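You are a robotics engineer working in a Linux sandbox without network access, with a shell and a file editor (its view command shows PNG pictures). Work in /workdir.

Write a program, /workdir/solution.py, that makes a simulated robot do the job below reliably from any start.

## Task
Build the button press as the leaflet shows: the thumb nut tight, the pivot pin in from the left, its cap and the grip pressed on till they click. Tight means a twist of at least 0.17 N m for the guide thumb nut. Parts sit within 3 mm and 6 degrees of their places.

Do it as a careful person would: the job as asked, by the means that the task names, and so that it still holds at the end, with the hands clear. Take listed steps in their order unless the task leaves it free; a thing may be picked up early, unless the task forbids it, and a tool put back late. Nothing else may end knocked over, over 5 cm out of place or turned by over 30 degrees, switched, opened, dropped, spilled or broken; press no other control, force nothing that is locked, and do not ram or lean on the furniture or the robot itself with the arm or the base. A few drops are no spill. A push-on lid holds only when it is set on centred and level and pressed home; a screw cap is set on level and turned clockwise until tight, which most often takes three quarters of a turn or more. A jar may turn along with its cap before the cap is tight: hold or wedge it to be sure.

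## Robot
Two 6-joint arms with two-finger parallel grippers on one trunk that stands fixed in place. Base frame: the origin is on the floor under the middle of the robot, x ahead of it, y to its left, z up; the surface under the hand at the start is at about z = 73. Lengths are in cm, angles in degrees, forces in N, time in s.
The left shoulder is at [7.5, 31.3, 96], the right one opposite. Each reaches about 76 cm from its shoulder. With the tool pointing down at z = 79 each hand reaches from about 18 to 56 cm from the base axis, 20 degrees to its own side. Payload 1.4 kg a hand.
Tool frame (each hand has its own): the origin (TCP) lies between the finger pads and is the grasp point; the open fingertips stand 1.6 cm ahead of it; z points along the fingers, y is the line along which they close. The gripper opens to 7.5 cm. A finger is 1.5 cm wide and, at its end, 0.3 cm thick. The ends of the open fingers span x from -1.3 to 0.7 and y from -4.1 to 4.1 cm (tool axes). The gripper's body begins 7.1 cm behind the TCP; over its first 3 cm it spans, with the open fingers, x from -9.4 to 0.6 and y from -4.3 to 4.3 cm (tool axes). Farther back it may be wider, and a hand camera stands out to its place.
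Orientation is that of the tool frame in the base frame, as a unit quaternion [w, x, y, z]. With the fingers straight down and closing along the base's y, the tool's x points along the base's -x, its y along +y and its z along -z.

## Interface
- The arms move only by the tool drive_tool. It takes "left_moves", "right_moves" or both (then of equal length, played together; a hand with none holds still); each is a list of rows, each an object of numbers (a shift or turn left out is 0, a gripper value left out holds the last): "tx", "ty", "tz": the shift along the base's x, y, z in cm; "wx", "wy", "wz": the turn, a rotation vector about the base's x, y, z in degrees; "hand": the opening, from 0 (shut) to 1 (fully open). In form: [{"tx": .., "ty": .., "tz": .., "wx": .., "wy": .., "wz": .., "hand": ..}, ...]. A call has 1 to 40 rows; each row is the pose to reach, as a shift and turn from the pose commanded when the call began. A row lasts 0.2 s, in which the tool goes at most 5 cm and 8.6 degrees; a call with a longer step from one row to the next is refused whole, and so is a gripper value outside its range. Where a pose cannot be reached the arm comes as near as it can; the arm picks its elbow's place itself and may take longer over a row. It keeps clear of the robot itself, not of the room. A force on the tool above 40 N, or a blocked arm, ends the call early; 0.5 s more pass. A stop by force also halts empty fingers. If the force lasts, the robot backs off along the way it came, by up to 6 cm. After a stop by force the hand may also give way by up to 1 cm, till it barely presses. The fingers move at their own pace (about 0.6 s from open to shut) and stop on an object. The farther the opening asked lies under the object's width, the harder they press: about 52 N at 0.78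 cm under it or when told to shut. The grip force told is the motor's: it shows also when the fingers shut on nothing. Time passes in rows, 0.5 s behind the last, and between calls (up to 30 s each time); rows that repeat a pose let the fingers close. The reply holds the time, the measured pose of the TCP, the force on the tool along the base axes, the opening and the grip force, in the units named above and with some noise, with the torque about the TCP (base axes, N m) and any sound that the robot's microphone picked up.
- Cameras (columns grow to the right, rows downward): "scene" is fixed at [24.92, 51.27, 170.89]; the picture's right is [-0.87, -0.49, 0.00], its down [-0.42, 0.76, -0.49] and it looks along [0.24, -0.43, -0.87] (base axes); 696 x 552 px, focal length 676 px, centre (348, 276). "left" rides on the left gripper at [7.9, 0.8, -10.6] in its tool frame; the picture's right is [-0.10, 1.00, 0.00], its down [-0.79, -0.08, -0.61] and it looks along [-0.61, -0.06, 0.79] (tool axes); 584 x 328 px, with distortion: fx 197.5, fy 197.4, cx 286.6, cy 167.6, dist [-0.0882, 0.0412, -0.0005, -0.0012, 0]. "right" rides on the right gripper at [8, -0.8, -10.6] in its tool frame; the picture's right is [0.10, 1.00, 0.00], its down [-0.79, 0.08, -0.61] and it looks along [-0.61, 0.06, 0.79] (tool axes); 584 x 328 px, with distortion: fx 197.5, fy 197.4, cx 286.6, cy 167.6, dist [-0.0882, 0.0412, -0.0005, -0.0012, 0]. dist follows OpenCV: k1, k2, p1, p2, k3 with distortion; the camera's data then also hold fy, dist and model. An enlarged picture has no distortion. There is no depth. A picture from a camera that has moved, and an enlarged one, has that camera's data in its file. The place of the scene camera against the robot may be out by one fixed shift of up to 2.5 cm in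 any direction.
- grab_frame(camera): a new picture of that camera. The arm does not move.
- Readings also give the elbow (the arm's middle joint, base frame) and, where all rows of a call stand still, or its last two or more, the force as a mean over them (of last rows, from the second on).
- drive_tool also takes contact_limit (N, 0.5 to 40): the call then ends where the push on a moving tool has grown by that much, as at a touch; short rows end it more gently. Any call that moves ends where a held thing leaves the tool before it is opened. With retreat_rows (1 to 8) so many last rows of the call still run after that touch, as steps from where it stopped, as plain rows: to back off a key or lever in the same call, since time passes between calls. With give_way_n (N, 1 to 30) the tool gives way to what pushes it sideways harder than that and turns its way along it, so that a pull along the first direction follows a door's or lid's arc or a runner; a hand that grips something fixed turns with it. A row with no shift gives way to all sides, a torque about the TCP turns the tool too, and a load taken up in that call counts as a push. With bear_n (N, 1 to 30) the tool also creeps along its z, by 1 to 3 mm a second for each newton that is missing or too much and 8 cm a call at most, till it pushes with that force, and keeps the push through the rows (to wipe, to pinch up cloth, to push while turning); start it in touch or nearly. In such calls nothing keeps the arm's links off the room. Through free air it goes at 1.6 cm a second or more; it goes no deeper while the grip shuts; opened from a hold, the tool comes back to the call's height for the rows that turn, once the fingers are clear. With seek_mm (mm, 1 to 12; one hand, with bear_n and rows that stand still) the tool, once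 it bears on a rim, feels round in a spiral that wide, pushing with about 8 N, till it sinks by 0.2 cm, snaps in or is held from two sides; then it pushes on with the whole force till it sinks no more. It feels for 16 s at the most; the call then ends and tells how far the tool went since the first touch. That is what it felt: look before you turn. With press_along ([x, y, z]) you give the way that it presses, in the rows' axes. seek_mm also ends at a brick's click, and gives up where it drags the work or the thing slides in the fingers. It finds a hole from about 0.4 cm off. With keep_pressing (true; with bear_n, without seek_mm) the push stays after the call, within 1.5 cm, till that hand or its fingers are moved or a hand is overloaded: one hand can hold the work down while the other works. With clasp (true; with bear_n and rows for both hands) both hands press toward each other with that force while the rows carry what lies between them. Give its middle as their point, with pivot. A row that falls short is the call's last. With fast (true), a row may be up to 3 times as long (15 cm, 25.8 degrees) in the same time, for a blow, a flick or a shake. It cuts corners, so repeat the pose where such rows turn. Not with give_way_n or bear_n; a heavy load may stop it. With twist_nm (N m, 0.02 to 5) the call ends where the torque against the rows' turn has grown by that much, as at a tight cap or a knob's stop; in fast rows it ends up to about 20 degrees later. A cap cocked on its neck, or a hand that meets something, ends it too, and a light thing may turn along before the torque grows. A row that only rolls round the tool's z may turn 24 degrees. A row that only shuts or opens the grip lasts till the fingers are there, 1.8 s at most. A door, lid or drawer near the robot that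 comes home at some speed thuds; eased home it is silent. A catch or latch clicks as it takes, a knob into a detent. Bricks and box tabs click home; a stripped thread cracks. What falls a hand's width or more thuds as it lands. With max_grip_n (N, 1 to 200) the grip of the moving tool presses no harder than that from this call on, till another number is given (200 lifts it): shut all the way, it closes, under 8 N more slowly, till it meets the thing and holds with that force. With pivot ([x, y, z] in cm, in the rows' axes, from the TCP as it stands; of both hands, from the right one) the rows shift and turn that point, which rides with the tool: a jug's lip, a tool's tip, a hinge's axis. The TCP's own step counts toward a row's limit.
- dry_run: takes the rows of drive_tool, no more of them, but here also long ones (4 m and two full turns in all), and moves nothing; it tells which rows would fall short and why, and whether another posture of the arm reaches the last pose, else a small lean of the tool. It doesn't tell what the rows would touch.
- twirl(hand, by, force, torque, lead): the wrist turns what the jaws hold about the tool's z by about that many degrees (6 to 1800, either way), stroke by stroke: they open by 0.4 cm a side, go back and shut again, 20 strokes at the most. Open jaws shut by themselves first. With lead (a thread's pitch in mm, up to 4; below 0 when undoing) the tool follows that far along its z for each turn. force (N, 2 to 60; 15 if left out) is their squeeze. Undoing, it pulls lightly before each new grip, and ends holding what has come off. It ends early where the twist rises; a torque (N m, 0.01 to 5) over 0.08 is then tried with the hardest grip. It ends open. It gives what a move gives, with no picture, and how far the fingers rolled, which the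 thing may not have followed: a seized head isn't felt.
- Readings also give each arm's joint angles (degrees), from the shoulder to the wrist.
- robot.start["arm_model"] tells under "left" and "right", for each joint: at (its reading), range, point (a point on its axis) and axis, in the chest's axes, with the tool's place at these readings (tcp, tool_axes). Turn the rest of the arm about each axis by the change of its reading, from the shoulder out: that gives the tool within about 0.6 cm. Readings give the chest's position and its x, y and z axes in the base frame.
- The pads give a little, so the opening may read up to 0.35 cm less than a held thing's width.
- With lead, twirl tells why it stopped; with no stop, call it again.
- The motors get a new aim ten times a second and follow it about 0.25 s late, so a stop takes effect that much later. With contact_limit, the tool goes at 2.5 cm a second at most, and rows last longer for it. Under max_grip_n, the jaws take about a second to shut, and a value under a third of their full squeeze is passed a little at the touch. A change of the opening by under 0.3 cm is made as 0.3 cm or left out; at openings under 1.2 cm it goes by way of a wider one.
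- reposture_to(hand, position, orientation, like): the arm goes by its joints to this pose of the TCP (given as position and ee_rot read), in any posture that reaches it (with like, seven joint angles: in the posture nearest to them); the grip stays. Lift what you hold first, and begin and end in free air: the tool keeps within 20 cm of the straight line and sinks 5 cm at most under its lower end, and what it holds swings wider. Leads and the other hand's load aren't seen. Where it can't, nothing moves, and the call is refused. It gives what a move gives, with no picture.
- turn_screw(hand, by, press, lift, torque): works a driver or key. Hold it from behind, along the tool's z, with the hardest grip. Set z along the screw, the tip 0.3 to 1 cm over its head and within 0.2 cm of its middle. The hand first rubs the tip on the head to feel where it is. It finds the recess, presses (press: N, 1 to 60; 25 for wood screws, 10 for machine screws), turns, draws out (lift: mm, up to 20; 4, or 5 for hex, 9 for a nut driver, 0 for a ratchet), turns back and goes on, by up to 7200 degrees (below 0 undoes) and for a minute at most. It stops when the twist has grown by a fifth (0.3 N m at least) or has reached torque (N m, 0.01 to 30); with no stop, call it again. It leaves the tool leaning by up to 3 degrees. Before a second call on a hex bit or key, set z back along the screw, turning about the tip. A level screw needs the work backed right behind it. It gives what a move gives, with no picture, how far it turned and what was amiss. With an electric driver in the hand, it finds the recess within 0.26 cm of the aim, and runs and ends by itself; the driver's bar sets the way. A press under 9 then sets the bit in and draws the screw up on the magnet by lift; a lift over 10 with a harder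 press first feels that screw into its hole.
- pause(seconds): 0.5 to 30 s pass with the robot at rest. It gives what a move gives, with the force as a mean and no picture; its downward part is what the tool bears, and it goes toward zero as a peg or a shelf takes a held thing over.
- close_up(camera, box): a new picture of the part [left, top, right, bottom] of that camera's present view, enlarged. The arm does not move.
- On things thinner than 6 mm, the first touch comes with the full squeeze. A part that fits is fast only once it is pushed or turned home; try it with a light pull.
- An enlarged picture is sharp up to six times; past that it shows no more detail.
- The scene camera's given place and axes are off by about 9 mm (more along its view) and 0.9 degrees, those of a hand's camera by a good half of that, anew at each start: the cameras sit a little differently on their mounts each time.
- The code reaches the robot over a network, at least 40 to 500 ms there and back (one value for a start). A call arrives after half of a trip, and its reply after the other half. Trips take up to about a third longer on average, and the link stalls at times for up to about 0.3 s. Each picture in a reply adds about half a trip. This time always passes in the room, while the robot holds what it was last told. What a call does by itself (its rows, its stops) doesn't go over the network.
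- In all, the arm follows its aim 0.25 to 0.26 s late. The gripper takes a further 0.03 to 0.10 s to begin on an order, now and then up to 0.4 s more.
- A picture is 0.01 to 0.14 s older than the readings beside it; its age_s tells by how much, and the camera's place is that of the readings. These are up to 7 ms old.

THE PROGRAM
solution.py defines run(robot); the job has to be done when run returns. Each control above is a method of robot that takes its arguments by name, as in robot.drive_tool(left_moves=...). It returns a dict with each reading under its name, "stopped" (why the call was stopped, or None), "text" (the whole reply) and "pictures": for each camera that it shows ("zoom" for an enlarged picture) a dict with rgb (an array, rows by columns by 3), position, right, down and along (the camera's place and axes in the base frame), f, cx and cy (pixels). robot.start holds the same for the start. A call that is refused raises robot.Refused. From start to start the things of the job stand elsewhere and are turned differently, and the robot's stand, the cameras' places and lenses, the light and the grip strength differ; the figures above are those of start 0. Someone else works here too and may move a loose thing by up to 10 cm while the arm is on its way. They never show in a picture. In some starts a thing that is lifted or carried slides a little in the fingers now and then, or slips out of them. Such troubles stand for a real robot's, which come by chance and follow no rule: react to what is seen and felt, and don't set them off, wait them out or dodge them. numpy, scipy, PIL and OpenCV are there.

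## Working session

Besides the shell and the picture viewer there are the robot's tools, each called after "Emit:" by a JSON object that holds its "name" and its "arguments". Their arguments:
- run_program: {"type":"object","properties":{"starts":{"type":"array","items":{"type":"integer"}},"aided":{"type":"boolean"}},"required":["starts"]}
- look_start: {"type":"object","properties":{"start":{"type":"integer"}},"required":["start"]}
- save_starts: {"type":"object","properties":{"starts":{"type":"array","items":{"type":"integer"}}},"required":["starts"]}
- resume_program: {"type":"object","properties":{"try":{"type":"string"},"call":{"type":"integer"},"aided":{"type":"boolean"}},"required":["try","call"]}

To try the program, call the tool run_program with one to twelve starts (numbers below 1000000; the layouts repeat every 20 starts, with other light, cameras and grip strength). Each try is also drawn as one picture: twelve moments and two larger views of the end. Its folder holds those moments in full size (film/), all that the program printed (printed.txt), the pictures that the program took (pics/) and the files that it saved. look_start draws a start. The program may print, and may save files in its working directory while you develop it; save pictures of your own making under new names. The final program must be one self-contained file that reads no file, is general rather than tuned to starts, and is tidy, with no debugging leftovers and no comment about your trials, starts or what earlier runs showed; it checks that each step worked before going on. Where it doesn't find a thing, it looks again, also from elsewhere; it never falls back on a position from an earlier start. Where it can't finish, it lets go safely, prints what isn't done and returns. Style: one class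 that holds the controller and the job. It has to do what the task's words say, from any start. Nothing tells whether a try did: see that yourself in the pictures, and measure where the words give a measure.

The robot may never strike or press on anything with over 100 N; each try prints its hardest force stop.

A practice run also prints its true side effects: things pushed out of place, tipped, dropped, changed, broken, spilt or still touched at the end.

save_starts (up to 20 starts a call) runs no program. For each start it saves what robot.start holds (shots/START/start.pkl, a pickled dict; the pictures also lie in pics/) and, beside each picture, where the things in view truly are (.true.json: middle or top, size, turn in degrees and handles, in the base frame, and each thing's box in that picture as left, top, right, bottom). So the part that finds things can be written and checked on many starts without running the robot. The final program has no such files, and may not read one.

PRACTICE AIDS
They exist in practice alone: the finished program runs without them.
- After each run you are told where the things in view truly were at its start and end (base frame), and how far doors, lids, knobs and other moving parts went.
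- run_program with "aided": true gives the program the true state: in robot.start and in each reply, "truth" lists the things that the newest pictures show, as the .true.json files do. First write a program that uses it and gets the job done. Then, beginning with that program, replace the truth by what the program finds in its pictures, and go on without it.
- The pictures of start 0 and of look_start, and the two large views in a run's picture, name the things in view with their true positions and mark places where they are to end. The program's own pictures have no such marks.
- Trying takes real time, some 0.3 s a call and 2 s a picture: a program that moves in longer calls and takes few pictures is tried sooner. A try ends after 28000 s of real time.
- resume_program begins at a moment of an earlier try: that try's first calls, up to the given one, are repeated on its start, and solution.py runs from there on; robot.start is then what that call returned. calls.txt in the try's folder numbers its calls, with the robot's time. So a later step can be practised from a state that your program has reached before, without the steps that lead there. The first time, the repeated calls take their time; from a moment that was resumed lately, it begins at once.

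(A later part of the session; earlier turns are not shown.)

```bash
cd /workdir; cat src/b_vision.py
```

```text
# ---------------------------------------------------------------- shapes, as the cameras see them
# A shape holds points on its edges (with their direction), cones (whose outline depends on the view)
# and convex solids (which hide what lies behind them).

FACES = 14
NOTHING = dict(edges=np.zeros((0, 6)), cones=np.zeros((0, 9)), solids=np.zeros((0, FACES + 2, 4)))


def join(*shapes):
    return {k: np.concatenate([NOTHING[k]] + [s[k] for s in shapes if k in s]) for k in NOTHING}


def moved(T, shape):
    edges, cones, solids = join(shape).values()
    R = T[:3, :3].T
    normals = solids[..., :3] @ R
    return dict(edges=np.c_[apply(T, edges[:, :3]), edges[:, 3:] @ R],
                cones=np.c_[apply(T, cones[:, :3]), cones[:, 3:6] @ R, cones[:, 6:]],
                solids=np.concatenate([normals, solids[..., 3:] + (normals @ T[:3, 3])[..., None]], -1))


def wire(points, step=.25):
    points, edges = np.array(points, float), []
        n = max(1, round(np.linalg.norm(b - a) / step))
        edges.append(np.c_[a + (np.arange(n)[:, None] + .5) / n * (b - a), np.tile(unit(b - a), (n, 1))])
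    return dict(edges=np.vstack(edges))


def ring(radius, at, axis=Z, step=.12):
    a = np.linspace(0, 2 * np.pi, max(16, round(2 * np.pi * radius / step)), endpoint=False)
    edges = np.c_[radius * np.cos(a), radius * np.sin(a), 0 * a, -np.sin(a), np.cos(a), 0 * a]
    return moved(along(axis, at), dict(edges=edges))


def solid(planes):
    planes = np.array(planes, float)
    planes /= np.linalg.norm(planes[:, :3], axis=1)[:, None]
    return dict(solids=planes[np.arange(FACES + 2) % len(planes)][None])


def hull(points):
    return solid(np.unique(ConvexHull(points).equations.round(4), axis=0) * [1, 1, 1, -1])


def block(x, y, z):
    return solid([(-1, 0, 0, -x[0]), (1, 0, 0, x[1]), (0, -1, 0, -y[0]), (0, 1, 0, y[1]), (0, 0, -1, -z[0]), (0, 0, 1, z[1])])


def loop(x, y, z):
    return [(x[0], y[0], z), (x[1], y[0], z), (x[1], y[1], z), (x[0], y[1], z), (x[0], y[0], z)]


def brick(x, y, z, step=.25):
    low, high = loop(x, y, z[0]), loop(x, y, z[1])
    return join(block(x, y, z), wire(low, step), wire(high, step), *[wire(pair, step) for pair in zip(low[:4], high)])


def rod(a, b, radius):
    a, b = np.array(a, float), np.array(b, float)
    return dict(cones=np.r_[a, unit(b - a), radius, radius, np.linalg.norm(b - a)][None])


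def lathe(profile, at=(0, 0, 0), axis=Z, smooth=False):
    """A turned shape from (radius, height) pairs; a smooth one has an edge only at its foot."""
    shapes = [ring(r, (0, 0, z)) for r, z in (profile[:1] if smooth else profile)]
    inset = np.cos(np.pi / FACES)
    for (r0, z0), (r1, z1) in zip(profile, profile[1:]):
        if z1 > z0:
            slope = (r1 - r0) / (z1 - z0)
            sides = [(np.cos(a), np.sin(a), -slope * inset, (r0 - slope * z0) * inset)
                     for a in np.arange(FACES) * 2 * np.pi / FACES]
            shapes += [dict(cones=np.array([[0, 0, z0, 0, 0, 1, r0, r1, z1 - z0]])),
                       solid(sides + [(0, 0, -1, -z0), (0, 0, 1, z1)])]
    return moved(along(axis, at), join(*shapes))


def shadow_of(boxes):
    """Boxes as a shape that only hides."""
    return join(*[moved(b.pose, block(*np.c_[-b.half, b.half])) for b in boxes])


def hidden(points, eye, solids, grow=-.015):
    """Which points have a solid between them and the eye."""
    if not len(solids) or not len(points):
        return np.zeros(len(points), bool)
    normals, points = np.float32(solids[..., :3].reshape(-1, 3).T), np.float32(points)
    room = np.float32(solids[..., 3].ravel() + grow) - points @ normals
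    rate = (np.float32(eye) - points) @ normals
    t = (room / np.where(np.abs(rate) < 1e-9, np.float32(1e-9), rate)).reshape(len(points), len(solids), -1)
    entering = rate.reshape(t.shape) <= -1e-9
    return (np.where(entering, t, 0).max(2) < np.where(entering, 1, t).min(2)).any(1)


def contour(shape, eye):
    """Edge points of a shape, with the outlines of its cones as the eye sees them."""
    edges = [shape['edges']]
    for cone in shape['cones']:
        foot, axis, (r0, r1, height) = cone[:3], cone[3:6], cone[6:]
        rise = (eye - foot) @ axis
        side = eye - foot - axis * rise
        cos = (r0 + (r1 - r0) / height * rise) / max(np.linalg.norm(side), 1e-9)
        if abs(cos) < 1:
            f = np.linspace(0, 1, 2 * max(1, round(height / (.1 if height < 3 else .25))) + 1)[1::2, None]
            side = unit(side)
            across = np.sqrt(1 - cos ** 2) * np.cross(axis, side)
            for out in (side * cos + across, side * cos - across):
                line = axis * height + out * (r1 - r0)
                edges.append(np.c_[foot + out * r0 + f * line, np.tile(unit(line), (len(f), 1))])
    return np.vstack(edges)


# ---------------------------------------------------------------- matching shapes to pictures
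# A view is a dict: the picture, its gradients, the lens, the camera's pose and the cover that may hide things.

Match = namedtuple('Match', 'pose score count information')


def make_view(picture, camera):
    rgb = np.asarray(picture['rgb'])
    image = cv2.GaussianBlur(np.log(rgb.astype(np.float32) + 25), (0, 0), 1.)
    gx, gy = cv2.Sobel(image, -1, 1, 0, scale=1 / 8), cv2.Sobel(image, -1, 0, 1, scale=1 / 8)
    total = np.ones((1, 3), np.float32)
    tensor = cv2.merge([cv2.transform(product, total) for product in (gx * gx, gx * gy, gy * gy)])
    grain = np.sqrt(np.percentile(tensor[::3, ::3, 0] + tensor[::3, ::3, 2], 40))
    return dict(rgb=rgb, tensor=tensor, grain=max(.002, 1.5 * float(grain)), camera=camera, cover=NOTHING, maps={},
                f=picture['f'], centre=np.array([picture['cx'], picture['cy']]) - .5, size=np.array(rgb.shape[1::-1]))


def project(view, points):
    seen = apply(inverse(view['camera']), points)
    return view['centre'] + view['f'] * seen[..., :2] / np.maximum(seen[..., 2:], .5)


def on_level(view, pixels, z):
    """Where the rays through pixels meet the height z."""
    pixels = np.asarray(pixels, float)
    rays = np.concatenate([(pixels - view['centre']) / view['f'], np.ones(pixels.shape[:-1] + (1,))], -1)
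    rays, eye = rays @ view['camera'][:3, :3].T, view['camera'][:3, 3]
    return eye + rays * (z - eye[2]) / np.minimum(rays[..., 2:], -1e-3)


def in_view(view, points, border=3):
    uv = project(view, points)
    ahead = (points - view['camera'][:3, 3]) @ view['camera'][:3, 2] > 2
    return ahead & ((uv > border) & (uv < view['size'] - 1 - border)).all(-1)


def outline(shape, T, view, border=3):
    """The edge points of a shape at T that the view shows."""
    eye = apply(inverse(T), view['camera'][:3, 3])
    edges = contour(shape, eye)
    edges = edges[in_view(view, apply(T, edges[:, :3]), border)]
    edges = edges[np.abs((unit(eye - edges[:, :3]) * edges[:, 3:]).sum(1)) < .97]
    edges = edges[~hidden(edges[:, :3], eye, shape['solids'])]
    return edges[~hidden(apply(T, edges[:, :3]), view['camera'][:3, 3], view['cover']['solids'], .03)]


def pixels_of(view, T, edges):
    """Pixels of edge points and the normals there."""
    uv = project(view, apply(T, edges[:, :3]))
    tangent = unit(project(view, apply(T, edges[:, :3] + .01 * edges[:, 3:])) - uv)
    return uv, np.c_[-tangent[:, 1], tangent[:, 0]]


def contrast(tensor, nx, ny):
    across = tensor[..., 0] * nx * nx + 2 * tensor[..., 1] * nx * ny + tensor[..., 2] * ny * ny
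    return np.sqrt(np.maximum(3 * across - 2 * (tensor[..., 0] + tensor[..., 2]), 0))


def strength(view, value):
    value = np.maximum(value - .7 * view['grain'], 0)
    return value / (value + 2.5 * view['grain'])


def crossings(view, uv, normals, reach):
    """Offsets and strengths of the picture's edges along each normal."""
    steps = np.arange(-reach - 1, reach + 2.)
    grid = np.float32(uv[:, None] + normals[:, None] * steps[:, None])
    tangent = np.float32(normals[:, None, ::-1] * [1, -1])
    tensor = sum(cv2.remap(view['tensor'], grid + k * tangent, None, cv2.INTER_LINEAR) for k in (-2, 0, 2)) / 3
    value = contrast(tensor, normals[:, :1], normals[:, 1:])
    before, here, after = value[:, :-2], value[:, 1:-1], value[:, 2:]
    peak = (here >= before) & (here > after)
    fine = .5 * (before - after) / np.minimum(before - 2 * here + after, -1e-9)
    return steps[1:-1] + np.where(peak, fine, 0), np.where(peak, strength(view, here), 0)


def fit(shape, T, view, trust, widths=(4, 2, 1)):
    """Draws a shape's edges onto those of the view; trust is the information of the pose T, in its own axes."""
    prior = T
    for width in widths:
        edges = outline(shape, T, view)
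        if not len(edges):
            return Match(T, 0., 0, np.zeros((6, 6)))
        points, (uv, normals) = edges[:, :3], pixels_of(view, T, edges)
        offsets, strengths = crossings(view, uv, normals, int(2.5 * width + 2))
        for _ in range(4):
            M = inverse(view['camera']) @ T
            seen = apply(M, points)
            errors = offsets - ((project(view, apply(T, points)) - uv) * normals).sum(1)[:, None]
            likeness = strengths * np.exp(-.5 * (errors / width) ** 2)
            best = np.arange(len(points)), likeness.argmax(1)
            J = (np.c_[normals, -(normals * seen[:, :2]).sum(1) / seen[:, 2]] * view['f'] / seen[:, 2:]) @ M[:3, :3]
            J = np.c_[J, np.radians(np.cross(points, J))]
            weight = .3 * likeness[best] / width ** 2
            information = J.T @ (J * weight[:, None])
            T = nudge(T, np.linalg.solve(information + trust, J.T @ (weight * errors[best]) - trust @ between(prior, T)))
    return Match(T, float(likeness[best].mean()), len(points), information)


def trust_of(*spread):
    return np.diag(1 / np.array(spread, float) ** 2)


def edge_maps(view, cell):
    """Edge strength in eight directions, pooled over cells of that many pixels."""
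    if cell not in view['maps']:
        maps = [strength(view, contrast(view['tensor'], np.float32(np.cos(a)), np.float32(np.sin(a))))
                for a in np.arange(8) * np.pi / 8]
        view['maps'][cell] = [cv2.dilate(m, np.ones((cell + 1, cell + 1), np.uint8))[::cell, ::cell] for m in maps]
    return view['maps'][cell]


def sweep(shape, T, view, reach, cell):
    """Scores of the shape's outline when it is slid over the picture by up to reach pixels."""
    edges = outline(shape, T, view, -(reach // 2))
    edges, n = edges[::len(edges) // 200 + 1], reach // cell
    total = np.zeros((2 * n + 1, 2 * n + 1), np.float32)
    if len(edges) < 10:
        return total
    uv, normals = pixels_of(view, T, edges)
    maps = edge_maps(view, cell)
    rows, columns = maps[0].shape
    for (x, y), k in zip(np.round(uv / cell).astype(int), np.round(heading(normals) / 22.5).astype(int) % 8):
        x0, x1, y0, y1 = max(x - n, 0), min(x + n + 1, columns), max(y - n, 0), min(y + n + 1, rows)
        if x1 > x0 and y1 > y0:
            total[y0 - y + n:y1 - y + n, x0 - x + n:x1 - x + n] += maps[k][y0:y1, x0:x1]
    return total / len(edges)


def search(shape, poses, view, reach, trust, middle, level=False, cell=2, tries=4):
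    """The best fit from several poses, each slid by up to reach cm across the view (with level: over the table)."""
    seeds = []
    for T in poses:
        centre = apply(T, middle)
        depth = max(apply(inverse(view['camera']), centre)[2], 3.)
        scores = sweep(shape, T, view, int(min(reach * view['f'] / depth, 300)) + cell, cell)
        peaks = np.argwhere((scores == cv2.dilate(scores, np.ones((5, 5)))) & (scores > .75 * scores.max()))
        for y, x in peaks[np.argsort(-scores[tuple(peaks.T)])[:tries]]:
            slide = (np.array([x, y]) - len(scores) // 2) * cell
            step = (on_level(view, project(view, centre) + slide, centre[2]) - centre if level
                    else view['camera'][:3, :2] @ slide * depth / view['f'])
            seeds.append((scores[y, x], shift(step) @ T))
    seeds.sort(key=lambda seed: -seed[0])
    fits = [fit(shape, T, view, trust, (1.5 * cell, 2, 1)) for _, T in seeds[:tries]]
    return max(fits, key=lambda match: match.score, default=Match(poses[0], 0., 0, np.zeros((6, 6))))


def tints(rgb, white):
    """Which pixels are green, yellow, red, black or grey, if white is the table's colour."""
    r, g, b = np.moveaxis((np.float32(rgb) + 4) / (white + 4), -1, 0)
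    masks = dict(green=(g > 1.22 * r) & (g > 1.04 * b), yellow=(r > 1.25 * b) & (g > 1.12 * b) & (r > .95 * g),
                 red=(r > 1.3 * g) & (g < 1.15 * b))
    plain = ~(masks['green'] | masks['yellow'] | masks['red'])
    return dict(masks, black=~masks['green'] & (r + g + b < 2.1), grey=plain)


def tint_share(view, points, tint):
    """The share of the points at which the view shows that tint."""
    points = points[in_view(view, points)]
    points = points[~hidden(points, view['camera'][:3, 3], view['cover']['solids'])]
    columns, rows = project(view, points).round().astype(int).T
    return tints(view['rgb'][rows, columns], view['white'])[tint].sum() / max(len(points), 1)


def clutter(view, pixels):
    """Strength of the edges that run in more than one direction within that many pixels."""
    xx, xy, yy = np.moveaxis(view['tensor'], -1, 0)
    weight = strength(view, np.sqrt(xx + yy) / 1.5) ** 2 / (xx + yy + 1e-12)
    xx, xy, yy = (cv2.GaussianBlur(product * weight, (0, 0), pixels) for product in (xx, xy, yy))
    return (xx + yy) / 2 - np.hypot((xx - yy) / 2, xy)
```

```bash
cd /workdir; sed -n 1,290p src/d_core.py
```

```text
# ---------------------------------------------------------------- the controller and the job

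# What the pictures teach, in blocks of six numbers: each arm's joint offsets, backlash, passing play,
# camera mount and the place of its load, then the scene camera's place and the frame's place.
BLOCKS = {name: slice(6 * i, 6 * i + 6) for i, name in enumerate(
    [f'{hand} {kind}' for hand in SIDE for kind in ('joints', 'backlash', 'play', 'mount', 'load')] + ['scene', 'frame'])}
PLAY = .13
LOOSE = trust_of(1.5, 1.5, 1.5, 4, 4, 4)


class PressBuilder:
    def __init__(self, robot):
        self.robot = robot
        self.state = np.zeros(6 * len(BLOCKS))
        arm = [1, 1, 1, 2.5, 2.5, 3] + [.1] * 6 + [PLAY] * 6 + [.4, .4, .4, .5, .5, .5] + [0] * 6
        self.spread = np.diag(np.array(arm * 2 + [1.5, 1.5, 2, 1, 1, 1] + [5, 5, .2, .1, .1, 10]) ** 2)
        self.read, self.gap, self.reply, self.heard = {}, {}, None, ''
        self.flank = {hand: np.zeros(6) for hand in SIDE}
        self.note(robot.start)
        self.aim = {hand: forward(hand, q) for hand, q in self.read.items()}
        self.lag = {hand: np.array([[-.45, -.9, -.6, -.5, -.55, -.3], [.45, .7, .5, .6, .55, .3]]) for hand in SIDE}
        self.lens = robot.start['pictures']
        self.mounts = {hand: inverse(self.aim[hand]) @ self.told_camera(self.lens[hand]) for hand in SIDE}
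        self.white = {name: np.median(lens['rgb'], (0, 1)) for name, lens in self.lens.items()}
        self.frame_anchor = self.last_seen = None
        self.loose = {}
        self.seated, self.fast, self.faint = {}, set(), set()
        self.held = {}
        self.fixtures, self.unsure, self.refuted = [], [], []
        self.random = np.random.default_rng(0)

    # ------------------------------------------------------------ readings and estimates

    def note(self, reply):
        """Takes in the readings of a reply."""
        self.reply = reply
        self.heard += ''.join(line for line in reply.get('text', '').splitlines() if line.startswith('heard'))
        for hand in SIDE:
            if hand + '_position' in reply:
                R = Rotation.from_quat(np.roll(reply[hand + '_ee_rot'], -1)).as_matrix()
                self.note_pose(hand, pose(R, reply[hand + '_position']))
                self.gap[hand] = reply[hand + '_finger_gap']
        return reply

    def note_pose(self, hand, T):
        q = joints_for(hand, T)[0]
        kept = np.exp(-np.maximum(np.abs(q - self.read.get(hand, q)) - .08, 0) / 3)
        play = BLOCKS[hand + ' play']
        self.state[play] *= kept
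        self.spread[play] *= kept[:, None]
        self.spread[:, play] *= kept
        self.spread[play, play] += np.diag(PLAY ** 2 * (1 - kept ** 2))
        self.read[hand] = q

    @staticmethod
    def told_camera(picture):
        axes = np.array([picture['right'], picture['down'], picture['along']]).T
        return pose(Rotation.from_matrix(axes).as_matrix(), picture['position'])

    def note_flanks(self, hand):
        """Works out on which side of its backlash each joint's torque holds it."""
        q = self.read[hand]
        lead = joints_for(hand, self.aim[hand])[0] - q - self.lag[hand].mean(0)
        torque = STIFFNESS * np.radians(lead + give(hand, q, (-3.8, 0, -10), 7.5 * Z)) + [0, 5, 4, 0, 0, 0]
        self.flank[hand] = np.tanh(torque / .25)

    def offsets(self, hand):
        return self.state[BLOCKS[hand + ' joints']]

    def joints(self, hand, state=None):
        """The true joint angles."""
        state = self.state if state is None else state
        offsets, backlash, play = (state[..., BLOCKS[f'{hand} {kind}']] for kind in ('joints', 'backlash', 'play'))
        return self.read[hand] + offsets + play - (.2 + backlash) * self.flank[hand]

    def lead(self, hand):
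        """By how much each joint's aim leads it."""
        return joints_for(hand, self.aim[hand])[0] + self.offsets(hand) - self.joints(hand)

    def tool(self, hand):
        return forward(hand, self.joints(hand))

    def mount(self, hand, state=None):
        return nudge(self.mounts[hand], (self.state if state is None else state)[..., BLOCKS[hand + ' mount']])

    def camera(self, name, state=None):
        state = self.state if state is None else state
        if name == 'scene':
            return nudge(self.told_camera(self.lens[name]), state[..., BLOCKS[name]])
        return forward(name, self.joints(name, state)) @ self.mount(name, state)

    def frame(self, state=None):
        return nudge(self.frame_anchor, (self.state if state is None else state)[..., BLOCKS['frame']])

    def level(self):
        """The table's height."""
        return TABLE if self.frame_anchor is None else self.frame()[2, 3]

    def unsettle_frame(self, cm, degrees, guess=None):
        """Allows for the frame having slid or turned on the table."""
        block = BLOCKS['frame']
        if guess is not None:
            slid = between(self.frame(), guess)
            self.frame_anchor = self.frame() @ pose(turn(2, slid[5]), [slid[0], slid[1], 0])
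            self.state[block] = 0
        self.spread[block, block] += np.diag([cm, cm, 0, 0, 0, degrees]) ** 2

    def learn(self, predict, seen, information, floor):
        """Kalman update from a pose seen by a camera; a pose that is too surprising is refused."""
        noise = np.linalg.inv(information + .01 * LOOSE) + floor
        state, steps = self.state.copy(), .01 * np.r_[np.zeros((1, len(self.state))), np.eye(len(self.state))]
        for _ in range(3):
            errors = between(seen, predict(state + steps))
            J = (errors[1:] - errors[0]).T / .01
            surprise = J @ (state - self.state) - errors[0]
            weight = np.linalg.inv(J @ self.spread @ J.T + noise)
            gain = self.spread @ J.T @ weight
            state = self.state + gain @ surprise
        if surprise @ weight @ surprise > 45:
            return False
        rest = np.eye(len(state)) - gain @ J
        self.state, self.spread = state, rest @ self.spread @ rest.T + gain @ noise @ gain.T
        return True

    def load(self, hand, state=None):
        """The pose of the part in a hand."""
        state = self.state if state is None else state
        return nudge(self.camera(hand, state) @ self.held[hand][1], state[..., BLOCKS[hand + ' load']])

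    def in_hand(self, hand):
        """The held part's pose in tool axes."""
        return inverse(self.tool(hand)) @ self.load(hand)

    def slip(self, hand, cm, degrees):
        """Covariance of a slip of the held part between the fingers."""
        pinch, lever = np.array(PARTS[self.held[hand][0]].hold) + .7 * Z, np.eye(6)
        lever[:3, 3:] = np.radians(np.cross(pinch, np.eye(3))).T
        J = lever @ np.kron(np.eye(2), self.in_hand(hand)[:3, :3].T) * [cm, .25 * cm, cm, .35 * degrees, degrees, .35 * degrees]
        return J @ J.T

    def unsettle_load(self, hand, cm, degrees):
        block = BLOCKS[hand + ' load']
        self.spread[block, block] += self.slip(hand, cm, degrees)

    def note_load(self, hand, name, T):
        """Starts the estimate of a part that the fingers have closed on at T."""
        block, P = BLOCKS[hand + ' load'], inverse(self.tool(hand)) @ T
        self.held[hand] = name, inverse(self.mount(hand)) @ shift(-apply(P, PARTS[name].hold) * Y) @ P
        self.state[block] = self.spread[block] = self.spread[:, block] = 0
        self.unsettle_load(hand, .2, 1.5)

    def place_of(self, name):
        """Where a part is now."""
        for hand, (held, _) in self.held.items():
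            if held == name:
                return self.load(hand)
        return self.frame() @ self.seated[name] if name in self.seated else self.loose[name]

    # ------------------------------------------------------------ pictures

    def look(self, name, point=None, radius=0.):
        """A view of that camera, enlarged so that it shows about radius cm around the point."""
        lens = self.lens[name]
        size = np.array(lens['rgb'].shape[1::-1])
        middle = half = size / 2
        if point is not None:
            seen = apply(inverse(self.camera(name)), point)
            seen[2] = max(seen[2], 3.)
            ray = seen[:2] / seen[2]
            k1, k2 = lens.get('dist', (0, 0))[:2]
            squared = min(ray @ ray, 2.)
            half = size / 2 * np.clip(2 * lens['f'] * radius / seen[2] / size[1], 1 / 6, 1)
            middle = [lens['cx'], lens['cy']] + lens['f'] * ray * (1 + k1 * squared + k2 * squared ** 2)
            middle = np.clip(middle, half, size - half)
        box = [int(round(edge)) for edge in np.r_[middle - half, middle + half]]
        picture = self.note(self.robot.close_up(camera=name, box=box))['pictures']['zoom']
        if name in SIDE:
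            self.note_pose(name, self.told_camera(picture) @ inverse(self.mounts[name]))
        view = dict(make_view(picture, self.camera(name)), name=name)
        if point is None:
            table = WORK_AREA[in_view(view, WORK_AREA)]
            if len(table) > 100:
                self.white[name] = np.median(view['rgb'][tuple(project(view, table).astype(int).T[::-1])], 0)
        return dict(view, white=self.white[name])

    def cover(self, camera, without=()):
        """What may hide things from a camera."""
        hands = [] if 'arms' in without else SIDE
        shapes = [moved(self.tool(hand), finger_shape(self.gap[hand])) for hand in hands]
        shapes += [shadow_of(self.arm_boxes(hand)[1:]) for hand in hands if hand != camera]
        known = [*self.seated, *self.loose, *(name for name, _ in self.held.values())]
        shapes += [moved(self.place_of(name), PARTS[name].shape) for name in known if name not in without]
        if 'frame' not in without and self.frame_anchor is not None:
            shapes.append(moved(self.frame(), FRAME_SHAPE))
        return join(*shapes)

    def covered(self, view, *without):
        return dict(view, camera=self.camera(view['name']), cover=self.cover(view['name'], without))

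    def see_frame(self, view, reach=0.):
        """Corrects the estimates from the frame's edges in a view; reach is how far off they may be."""
        name, T, view = view['name'], self.frame(), self.covered(view, 'frame')
        match = fit(FRAME_SHAPE, T, view, LOOSE, (7, 4, 2, 1))
        if reach or match.score < .4:
            eye = view['camera']
            rolled = [eye @ pose(turn(2, a)) @ inverse(eye) @ T for a in (0, -2.5, 2.5, -5, 5)]
            found = search(FRAME_SHAPE, rolled, view, max(reach, 1.2), LOOSE, (0, 3, 14), cell=3, tries=5)
            match = max(match, found, key=lambda m: m.score)
        if match.score < .36 or match.count < 60:
            return False
        measured = inverse(view['camera']) @ match.pose
        for _ in range(2):
            if self.learn(lambda state: inverse(self.camera(name, state)) @ self.frame(state), measured,
                          match.information, np.diag([.01, .01, .01, .03, .03, .03]) ** 2):
                return True
            if match.score < .45:
                break
            self.unsettle_frame(.7, 3)
        return False

    def see_fingers(self, hand):
        """Corrects the hand camera's mount from a view of the fingers."""
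        view = self.look(hand, apply(self.tool(hand), (0, 0, -.5)), 3.6)
        guesses = [shift(view['camera'][:3, 2] * depth) @ self.tool(hand) for depth in (0, -.6, .6)]
        match = search(finger_edges(self.gap[hand]), guesses, view, 1.2, trust_of(.5, .5, .5, .6, .6, .6), (0, 0, 0), cell=4)
        return match.score > .6 and self.learn(lambda state: inverse(self.mount(hand, state)), inverse(view['camera']) @ match.pose,
                                                match.information, np.diag([.03, .02, .03, .15, .15, .15]) ** 2)

    # ------------------------------------------------------------ free room

    def arm_boxes(self, hand, q=None):
        q = self.joints(hand) if q is None else q
        T, shoulder, elbow, cuff, wrist = chain(hand, q)
        side, wide = SIDE[hand], self.gap[hand] / 2
        boxes = [box_of((-2.5, .7), (-wide - .8, wide + .8), (-1.4, 1.6)), box_of((-6, .7), (-wide - 2, wide + 2), (-4, -1.4)),
                 box_of((-9.4, .7), (-max(4.3, wide + 3.3), max(4.3, wide + 3.3)), (-10.1, -4)), post(3.4, (-21, -10), -4.4),
                 box_of((7.3, 10.1), (.8 * side - 1.4, .8 * side + 1.4), (-13.1, -10.3)), box_of((-1, 8), (-1, 1), (-13, -11.8))]
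        motor = arm_balls(hand, q)[-1]
        return boxes_at(T, boxes) + [bar(shoulder, elbow, 4.3), bar(elbow, cuff, 4.3), bar(cuff, wrist, 3.6), bar(wrist, motor, 3.3)]

    def obstacles(self, hand, without=()):
        """Boxes around all that this hand must not touch."""
        unknown = TALLEST if self.missing() else 0
        boxes = [box_of((0, 120), (-120, 120), (50, self.level() + unknown)), *TRUNK, *self.fixtures]
        if 'frame' not in without and self.frame_anchor is not None:
            boxes += boxes_at(self.frame(), FRAME_BOXES)
        if 'arm' not in without:
            boxes += self.arm_boxes(OTHER[hand])
        for name in [*self.seated, *self.loose]:
            if name not in without:
                boxes += boxes_at(self.place_of(name), PARTS[name].boxes)
        return boxes

    def load_balls(self, hand):
        """Balls along the part that a hand holds."""
        if hand not in self.held:
            return np.zeros((0, 5))
        rows = []
        for box in boxes_at(self.in_hand(hand), PARTS[self.held[hand][0]].boxes):
            radius = box.half.min()
            spans = [np.linspace(radius - half, half - radius, 1 + int(2 * half / max(radius, 1)) * (half > radius)) for half in box.half]
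            rows += [(*p, radius, .3) for p in apply(box.pose, np.stack(np.meshgrid(*spans), -1).reshape(-1, 3))]
        return np.array(rows)

    def room(self, hand, q, gap, boxes, loaded=False):
        """Spare room at joint angles: as a share of what is ample for close work, and in cm."""
        balls = hand_balls(hand, gap)
        if loaded:
            balls = np.r_[balls, self.load_balls(hand)]
        links = arm_balls(hand, q)
        points = apply(forward(hand, q), balls[:, :3])
        spare = distance(np.concatenate([points, links], -2), boxes) - np.r_[balls[:, 3], [LINK_RADIUS] * links.shape[-2]]
        share = (spare / np.r_[balls[:, 4], [1.5] * links.shape[-2]]).min(-1)
        camera = points[..., len(hand_balls(hand, gap)) - 1, None, :]
        own = np.linalg.norm(links[..., :6, :] - camera, axis=-1).min(-1) - 6
        return np.minimum(share, own), np.minimum(spare.min(-1), 3 * own)

    def spare_angle(self, hand, q):
        q = q - self.offsets(hand)
        return np.minimum(np.minimum(q - LOWEST, HIGHEST - q).min(-1), (q[..., 2] - ELBOW_BEND - 18) / 2)

    def reach(self, hand, T):
        """Joint angles for true tool poses, and the degrees that are spare."""
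        q, spare = joints_for(hand, T)
        return q, np.where(spare < -10, spare, self.spare_angle(hand, q))

    def way_out(self, hand, q, gap, boxes):
        """A short straight way from close work to free air."""
        T = forward(hand, q)
        share, cm = self.room(hand, q, gap, boxes, True)
```

```bash
cd /workdir; sed -n 290,545p src/d_core.py
```

```text
        share, cm = self.room(hand, q, gap, boxes, True)
        if cm > 2:
            return q[None]
        back = -T[:3, 2]
        flat = unit(back * [1, 1, 0])
        ways = unit([back, Z, back + Z, flat + .3 * Z, flat, back + .6 * T[:3, 0], back - .6 * T[:3, 0], -X + .3 * Z, -X + Z])
        qs, spare = self.reach(hand, shift(ways[:, None] * np.arange(15)[:, None]) @ T)
        shares, cms = self.room(hand, qs, gap, boxes, True)
        good = np.minimum.accumulate(np.minimum(spare - min(1, spare[0, 0]), shares - min(.1, share - .2)), 1) >= 0
        worth = np.where(good, np.minimum(cms, 2.2) + np.minimum.accumulate(np.minimum(shares, 1), 1) - .03 * np.arange(15), -99)
        way, steps = np.unravel_index(worth.argmax(), worth.shape)
        return qs[way, :steps + 1]

    def route(self, hand, start, goal, gap, boxes):
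        """Corners of a way through free air between two postures."""
        ends = self.room(hand, np.array([start, goal]), gap, boxes, True)[1]

        def free(a, b):
            qs = np.linspace(a, b, 3 + int(np.abs((b - a) * [1, 1, 1, .6, .5, .3]).sum() / 3.5))
            apart = [np.abs(qs - end).max(1) for end in (start, goal)]
            need = np.minimum(3., np.minimum(ends[0] - .25 + .08 * apart[0], ends[1] - .25 + .08 * apart[1]))
            return all((self.room(hand, qs[k::3], gap, boxes, True)[1] > need[k::3]).all() for k in range(3))

        if free(start, goal):
            return [start, goal]
        trees = [[[start]], [[goal]]]
        for width in (8, 15, 22, 30, 40, 50):
            vias = start + self.random.random((70, 1)) * (goal - start) + self.random.normal(size=(70, 6)) * width * [.6, .8, 1, 1, 1, 1]
            vias[:, 1] -= .6 * width
            vias = vias[(self.spare_angle(hand, vias) > 3) & (np.abs(vias[:, 0]) < 100)]
            vias = vias[self.room(hand, vias, gap, boxes, True)[1] > 3.5]
            for via in sorted(vias, key=lambda v: np.linalg.norm(v - start) + np.linalg.norm(v - goal))[:20]:
                ways = []
                for tree in trees:
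                    near = sorted(tree[1:], key=lambda way: np.linalg.norm(way[-1] - via))[:2]
                    way = next((way + [via] for way in tree[:1] + near if free(way[-1], via)), None)
                    if way:
                        tree.append(way)
                        ways.append(way)
                if len(ways) == 2:
                    return ways[0] + ways[1][-2::-1]
        raise Trouble(f'no free way for the {hand} hand')

    # ------------------------------------------------------------ motion

    def drive(self, aims, gaps=None, **options):
        """Plays aims (for each hand, poses as the motors read them) and gaps as rows; tells whether all were played."""
        count = len(next(iter(aims.values())))
        paths, sources = {hand: [] for hand in aims}, []
        for i in range(count):
            steps = {hand: (paths[hand][-1] if i else self.aim[hand], aims[hand][i]) for hand in aims}
            sizes = np.array([np.linalg.norm(between(*step).reshape(2, 3), axis=1) for step in steps.values()])
            sources += [i] * (1 + int((sizes / [4.8, 8.3]).max()))
            for hand, step in steps.items():
                paths[hand] += list(blend(*step, sources.count(i)))
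        for first in range(0, len(sources), 40):
            moves, chunk = {}, slice(first, first + 40)
            for hand, path in paths.items():
                rows, origin = np.array(path[chunk]), self.aim[hand]
                values = np.c_[rows[:, :3, 3] - origin[:3, 3], rotvec(rows[:, :3, :3] @ origin[:3, :3].T)]
                if gaps and hand in gaps:
                    values = np.c_[values, np.clip(np.broadcast_to(gaps[hand], count)[sources[chunk]] / FULL_GAP, 0, 1)]
                moves[hand + '_moves'] = [dict(zip(('tx', 'ty', 'tz', 'wx', 'wy', 'wz', 'hand'), row)) for row in values.tolist()]
            reply = self.note(self.robot.drive_tool(**moves, **options))
            for hand, path in paths.items():
                self.aim[hand] = forward(hand, self.read[hand]) if reply['stopped'] else path[chunk][-1]
                self.note_flanks(hand)
            if reply['stopped']:
                return False
        return True

    def aims_for(self, hand, qs):
        """Joint aims that lead the joints through qs by as much as their friction holds them back."""
        at = self.joints(hand) - self.offsets(hand)
        aim = at + self.lag[hand].mean(0)
        aims, ways = [], np.zeros(6)
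        for q in qs - self.offsets(hand):
            going = np.abs(q - at) > .06
            ways = np.where(going, np.sign(q - at), ways)
            at = np.where(going, q, at)
            aim = np.where(going, at + np.where(ways > 0, self.lag[hand][1], self.lag[hand][0]), aim)
            aims.append(np.clip(aim, LOWEST - 1, HIGHEST + 1))
        return np.array(aims), ways

    def follow(self, hand, qs, gap=None, free=True, **options):
        """Goes through joint angles, a row each; in free air it learns how far the joints lag."""
        before = self.joints(hand)
        aims, ways = self.aims_for(hand, qs)
        done = self.drive({hand: forward(hand, aims)}, None if gap is None else {hand: gap}, **options)
        if done and free:
            lag, lead = self.lag[hand], self.lead(hand)
            for j in np.flatnonzero(ways):
                edge = int(ways[j] > 0)
                stuck = abs(self.joints(hand)[j] - before[j]) < .12 and len(qs) < 3
                change = np.clip(lead[j] - lag[edge, j], -.6, .6)
                lag[:, j] += change * np.where(np.arange(2) == edge, .5, 0 if stuck else .2)
                lag[1 - edge, j] = lag[edge, j] - ways[j] * np.clip(lag[1, j] - lag[0, j], .3, 3)
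            np.clip(lag, -2.5, 2.5, lag)
        return done

    @staticmethod
    def paced(hand, corners, speed=1.):
        """Rows along a way through joint angles, starting and ending gently."""
        dense = np.vstack([np.linspace(a, b, 30) for a, b in zip(corners, corners[1:])])
        T = forward(hand, dense)
        steps = between(T[:-1], T[1:]).reshape(-1, 2, 3)
        length = np.r_[0, np.cumsum((np.linalg.norm(steps, axis=2) / [4.4, 7.6]).max(1) + 1e-9)] / speed
        count = int(np.ceil(length[-1] + 1.2))
        pace = np.minimum(np.minimum(np.arange(count) + 1, count - np.arange(count)) * .4, 1)
        marks = np.cumsum(pace) / pace.sum() * length[-1]
        return np.array([np.interp(marks, length, column) for column in dense.T]).T

    def travel(self, hand, goal, gap=None, without=()):
        """Goes to a posture around all obstacles, and sets the fingers' gap on the way."""
        boxes = self.obstacles(hand, without)
        for _ in range(3):
            out = self.way_out(hand, self.joints(hand), self.gap[hand], boxes)
            into = self.way_out(hand, goal, self.gap[hand] if gap is None else gap, boxes)[::-1]
            corners = self.route(hand, out[-1], into[0], max(self.gap[hand], gap or 0), boxes)
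            first = self.paced(hand, out, .4) if len(out) > 1 else out[:0]
            rest = np.vstack([self.paced(hand, corners)] + ([self.paced(hand, into, .3)] if len(into) > 1 else []))
            if gap is None or not len(first):
                done = self.follow(hand, np.r_[first, rest], gap)
            else:
                done = self.follow(hand, first) and self.follow(hand, rest, gap)
            if done:
                return
            self.check_load(hand)
        raise Trouble(f'the {hand} hand was stopped on its way')

    def check_load(self, hand):
        if hand in self.held and self.gap[hand] < PARTS[self.held[hand][0]].width - .7:
            name = self.held[hand][0]
            self.forget(name)
            raise Lost(f'the {name} slipped out of the {hand} hand')

    def slide(self, hand, T, step=.8, gap=None, free=True, **options):
        """Moves the tool straight to a pose."""
        here = self.tool(hand)
        size = np.linalg.norm(between(here, T).reshape(2, 3), axis=1) / [step, 4 * step]
        return self.follow(hand, joints_for(hand, blend(here, T, 1 + int(size.max())))[0], gap, free, **options)

    def correct(self, hand, T, point, axis=None, within=.06, force=None):
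        """One small step that takes a point of the tool to where the pose T has it; False if it is there already.

        Joints stick below a fifth of a degree, so only those with more to do are moved."""
        weight = np.diag([1 / within] * 3 + [1 / .9] * 3)
        if axis is not None:
            weight[:3, :3] -= .6 * np.outer(axis, axis) / within
        q, here = self.joints(hand), self.tool(hand)
        error = weight @ np.r_[apply(T, point) - apply(here, point), rotvec(T[:3, :3] @ here[:3, :3].T)]
        J, choices = weight @ jacobian(hand, q, point), []
        for pattern in range(1, 64):
            used = (pattern >> np.arange(6)) & 1 > 0
            step = np.zeros(6)
            step[used] = np.linalg.lstsq(J[:, used], error, rcond=1e-3)[0]
            if np.abs(step[used]).min() > .17:
                choices.append((np.sum((error - J @ step) ** 2) + .13 ** 2 * np.sum(J[:, used] ** 2), step))
        if not choices or np.linalg.norm(error.reshape(2, 3), axis=1).max() < 1:
            return False
        q = q + min(choices, key=lambda choice: choice[0])[1]
        if force is None:
            self.follow(hand, q[None])
        else:
            self.push(hand, forward(hand, q), point, [force])
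        return True

    def settle(self, hand, T, point=(0, 0, 0), axis=None, within=.06, tries=4):
        """Corrects the tool till a point of it is where the pose T has it; along axis it may be further off."""
        for _ in range(tries):
            if not self.correct(hand, T, point, axis, within):
                break

    def push(self, hand, T, point, forces, torque=(0, 0, 0), **options):
        """Aims at the tool poses T while a point of the tool pushes with the forces, a row each."""
        return self.drive({hand: self.pushing(hand, T, point, forces, torque)}, **options)

    def pushing(self, hand, T, point, forces, torque=(0, 0, 0)):
        qs = np.broadcast_to(joints_for(hand, T)[0], (len(forces), 6))
        leads = [give(hand, q, point, *load) for q, *load in zip(qs, forces, np.broadcast_to(torque, (len(qs), 3)))]
        return forward(hand, np.clip(self.aims_for(hand, qs)[0] + leads, LOWEST - 1, HIGHEST + 1))

    def force(self, hand, point=(0, 0, 0)):
        """The force with which a point of the tool pushes, as the joints' lag tells it."""
        q, lag, (low, high) = self.read[hand], self.lead(hand), self.lag[hand]
        per_newton = np.array([give(hand, q, point, axis) for axis in np.eye(3)]).T / (high - low)[:, None]
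        return np.linalg.lstsq(per_newton, (lag - (low + high) / 2) / (high - low), rcond=None)[0]

    def wrench(self, hand, point=(0, 0, 0)):
        """The force and the torque (N m) about a point of the tool that the joints' lag tells of."""
        J = jacobian(hand, self.read[hand], point)
        J[:3] = np.degrees(J[:3]) / 100
        low, high = self.lag[hand]
        lag = np.radians(self.lead(hand) - (low + high) / 2)
        scale = np.array([5, 5, 5, .6, .6, .6])
        A = (J * scale[:, None]).T / STIFFNESS[:, None] / np.radians(.5)
        return scale * np.linalg.solve(A.T @ A + np.eye(6), A.T @ lag / np.radians(.5))

    def set_gap(self, hand, gap, **options):
        self.drive({hand: self.aim[hand][None]}, {hand: gap}, **options)

    def park(self, hand):
        """Folds an arm away to its side."""
        folded = np.array([75. * SIDE[hand], -65, 142, 20, 0, 0])
        if np.abs(self.joints(hand) - folded).max() > 8:
            self.travel(hand, folded)

    # ------------------------------------------------------------ viewpoints

    def viewpoints(self, hand, point, distances, count=400, without=()):
        """Postures in free air from which the hand's camera looks at a point."""
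        draw = self.random.uniform
        R = tool_axes(heading(point - arm_base(hand)) + draw(-70, 70, count), draw(-5, 75, count), draw(-90, 90, count))
        eye = (pose(R) @ self.mount(hand))[:, :3]
        sight = unit(eye[..., 2] - .25 * eye[..., 1])
        q, spare = self.reach(hand, pose(R, point - sight * draw(*distances, (count, 1)) - eye[..., 3]))
        q = q[spare > 5]
        return q[self.room(hand, q, self.gap[hand], self.obstacles(hand, without), True)[1] > 3]

    def calibrate(self, hand, count=5):
        """Learns an arm's errors from views of its fingers and of the frame."""
        centre = apply(self.frame(), (0, 4, 13))
        choices = self.viewpoints(hand, centre, (23, 32), 900)
        choices = choices[forward(hand, choices)[:, 2, 3] > TABLE + 19]
        taken, good, mounted = [], 0, False
        while good < count:
            if len(taken) > 2 * count or not len(choices):
                raise Trouble(f'the {hand} camera does not see the frame')
            near = np.abs(choices - self.joints(hand)).max(1)
            novel = np.min([np.linalg.norm((choices - q) * [2, 1, 1, 1, 1.3, .8], axis=1) for q in taken], 0) if taken else 0
            taken.append(choices[np.argmax(novel - .5 * near)])
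            self.travel(hand, taken[-1], 5.)
            mounted = mounted or self.see_fingers(hand)
            good += self.see_frame(self.look(hand, centre, 13), 4. if good < 2 else 0.)

    def watch(self, hand, point, marks):
        """Puts the free hand where its camera sees a point and some marks near it across this hand's line of sight."""
        helper = OTHER[hand]
        solids, line = self.cover(helper, [name for name, _ in self.held.values()])['solids'], point - self.camera(hand)[:3, 3]

        def worth(q):
            eye = (forward(helper, q) @ self.mount(helper))[:3, 3]
            seen = 1 - hidden(marks, eye, solids).mean()
            return 3 * seen + np.sin(np.radians(angle(point - eye, line))) - np.linalg.norm(point - eye) / 30

        here = apply(inverse(self.camera(helper)), point)
        if np.abs(here[:2] / here[2] + [0, .3]).max() < .4 and here[2] > 0 and worth(self.joints(helper)) > 2.9:
            return True
        choices = self.viewpoints(helper, point, (16, 27), 700)
        choices = choices[self.room(helper, choices, self.gap[helper], self.arm_boxes(hand), True)[1] > 4][:60]
        for q in sorted(choices, key=lambda q: np.abs(q - self.joints(helper)).max() / 300 - worth(q))[:1]:
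            self.travel(helper, q, None if helper in self.held else 6.)
        return len(choices) > 0
```

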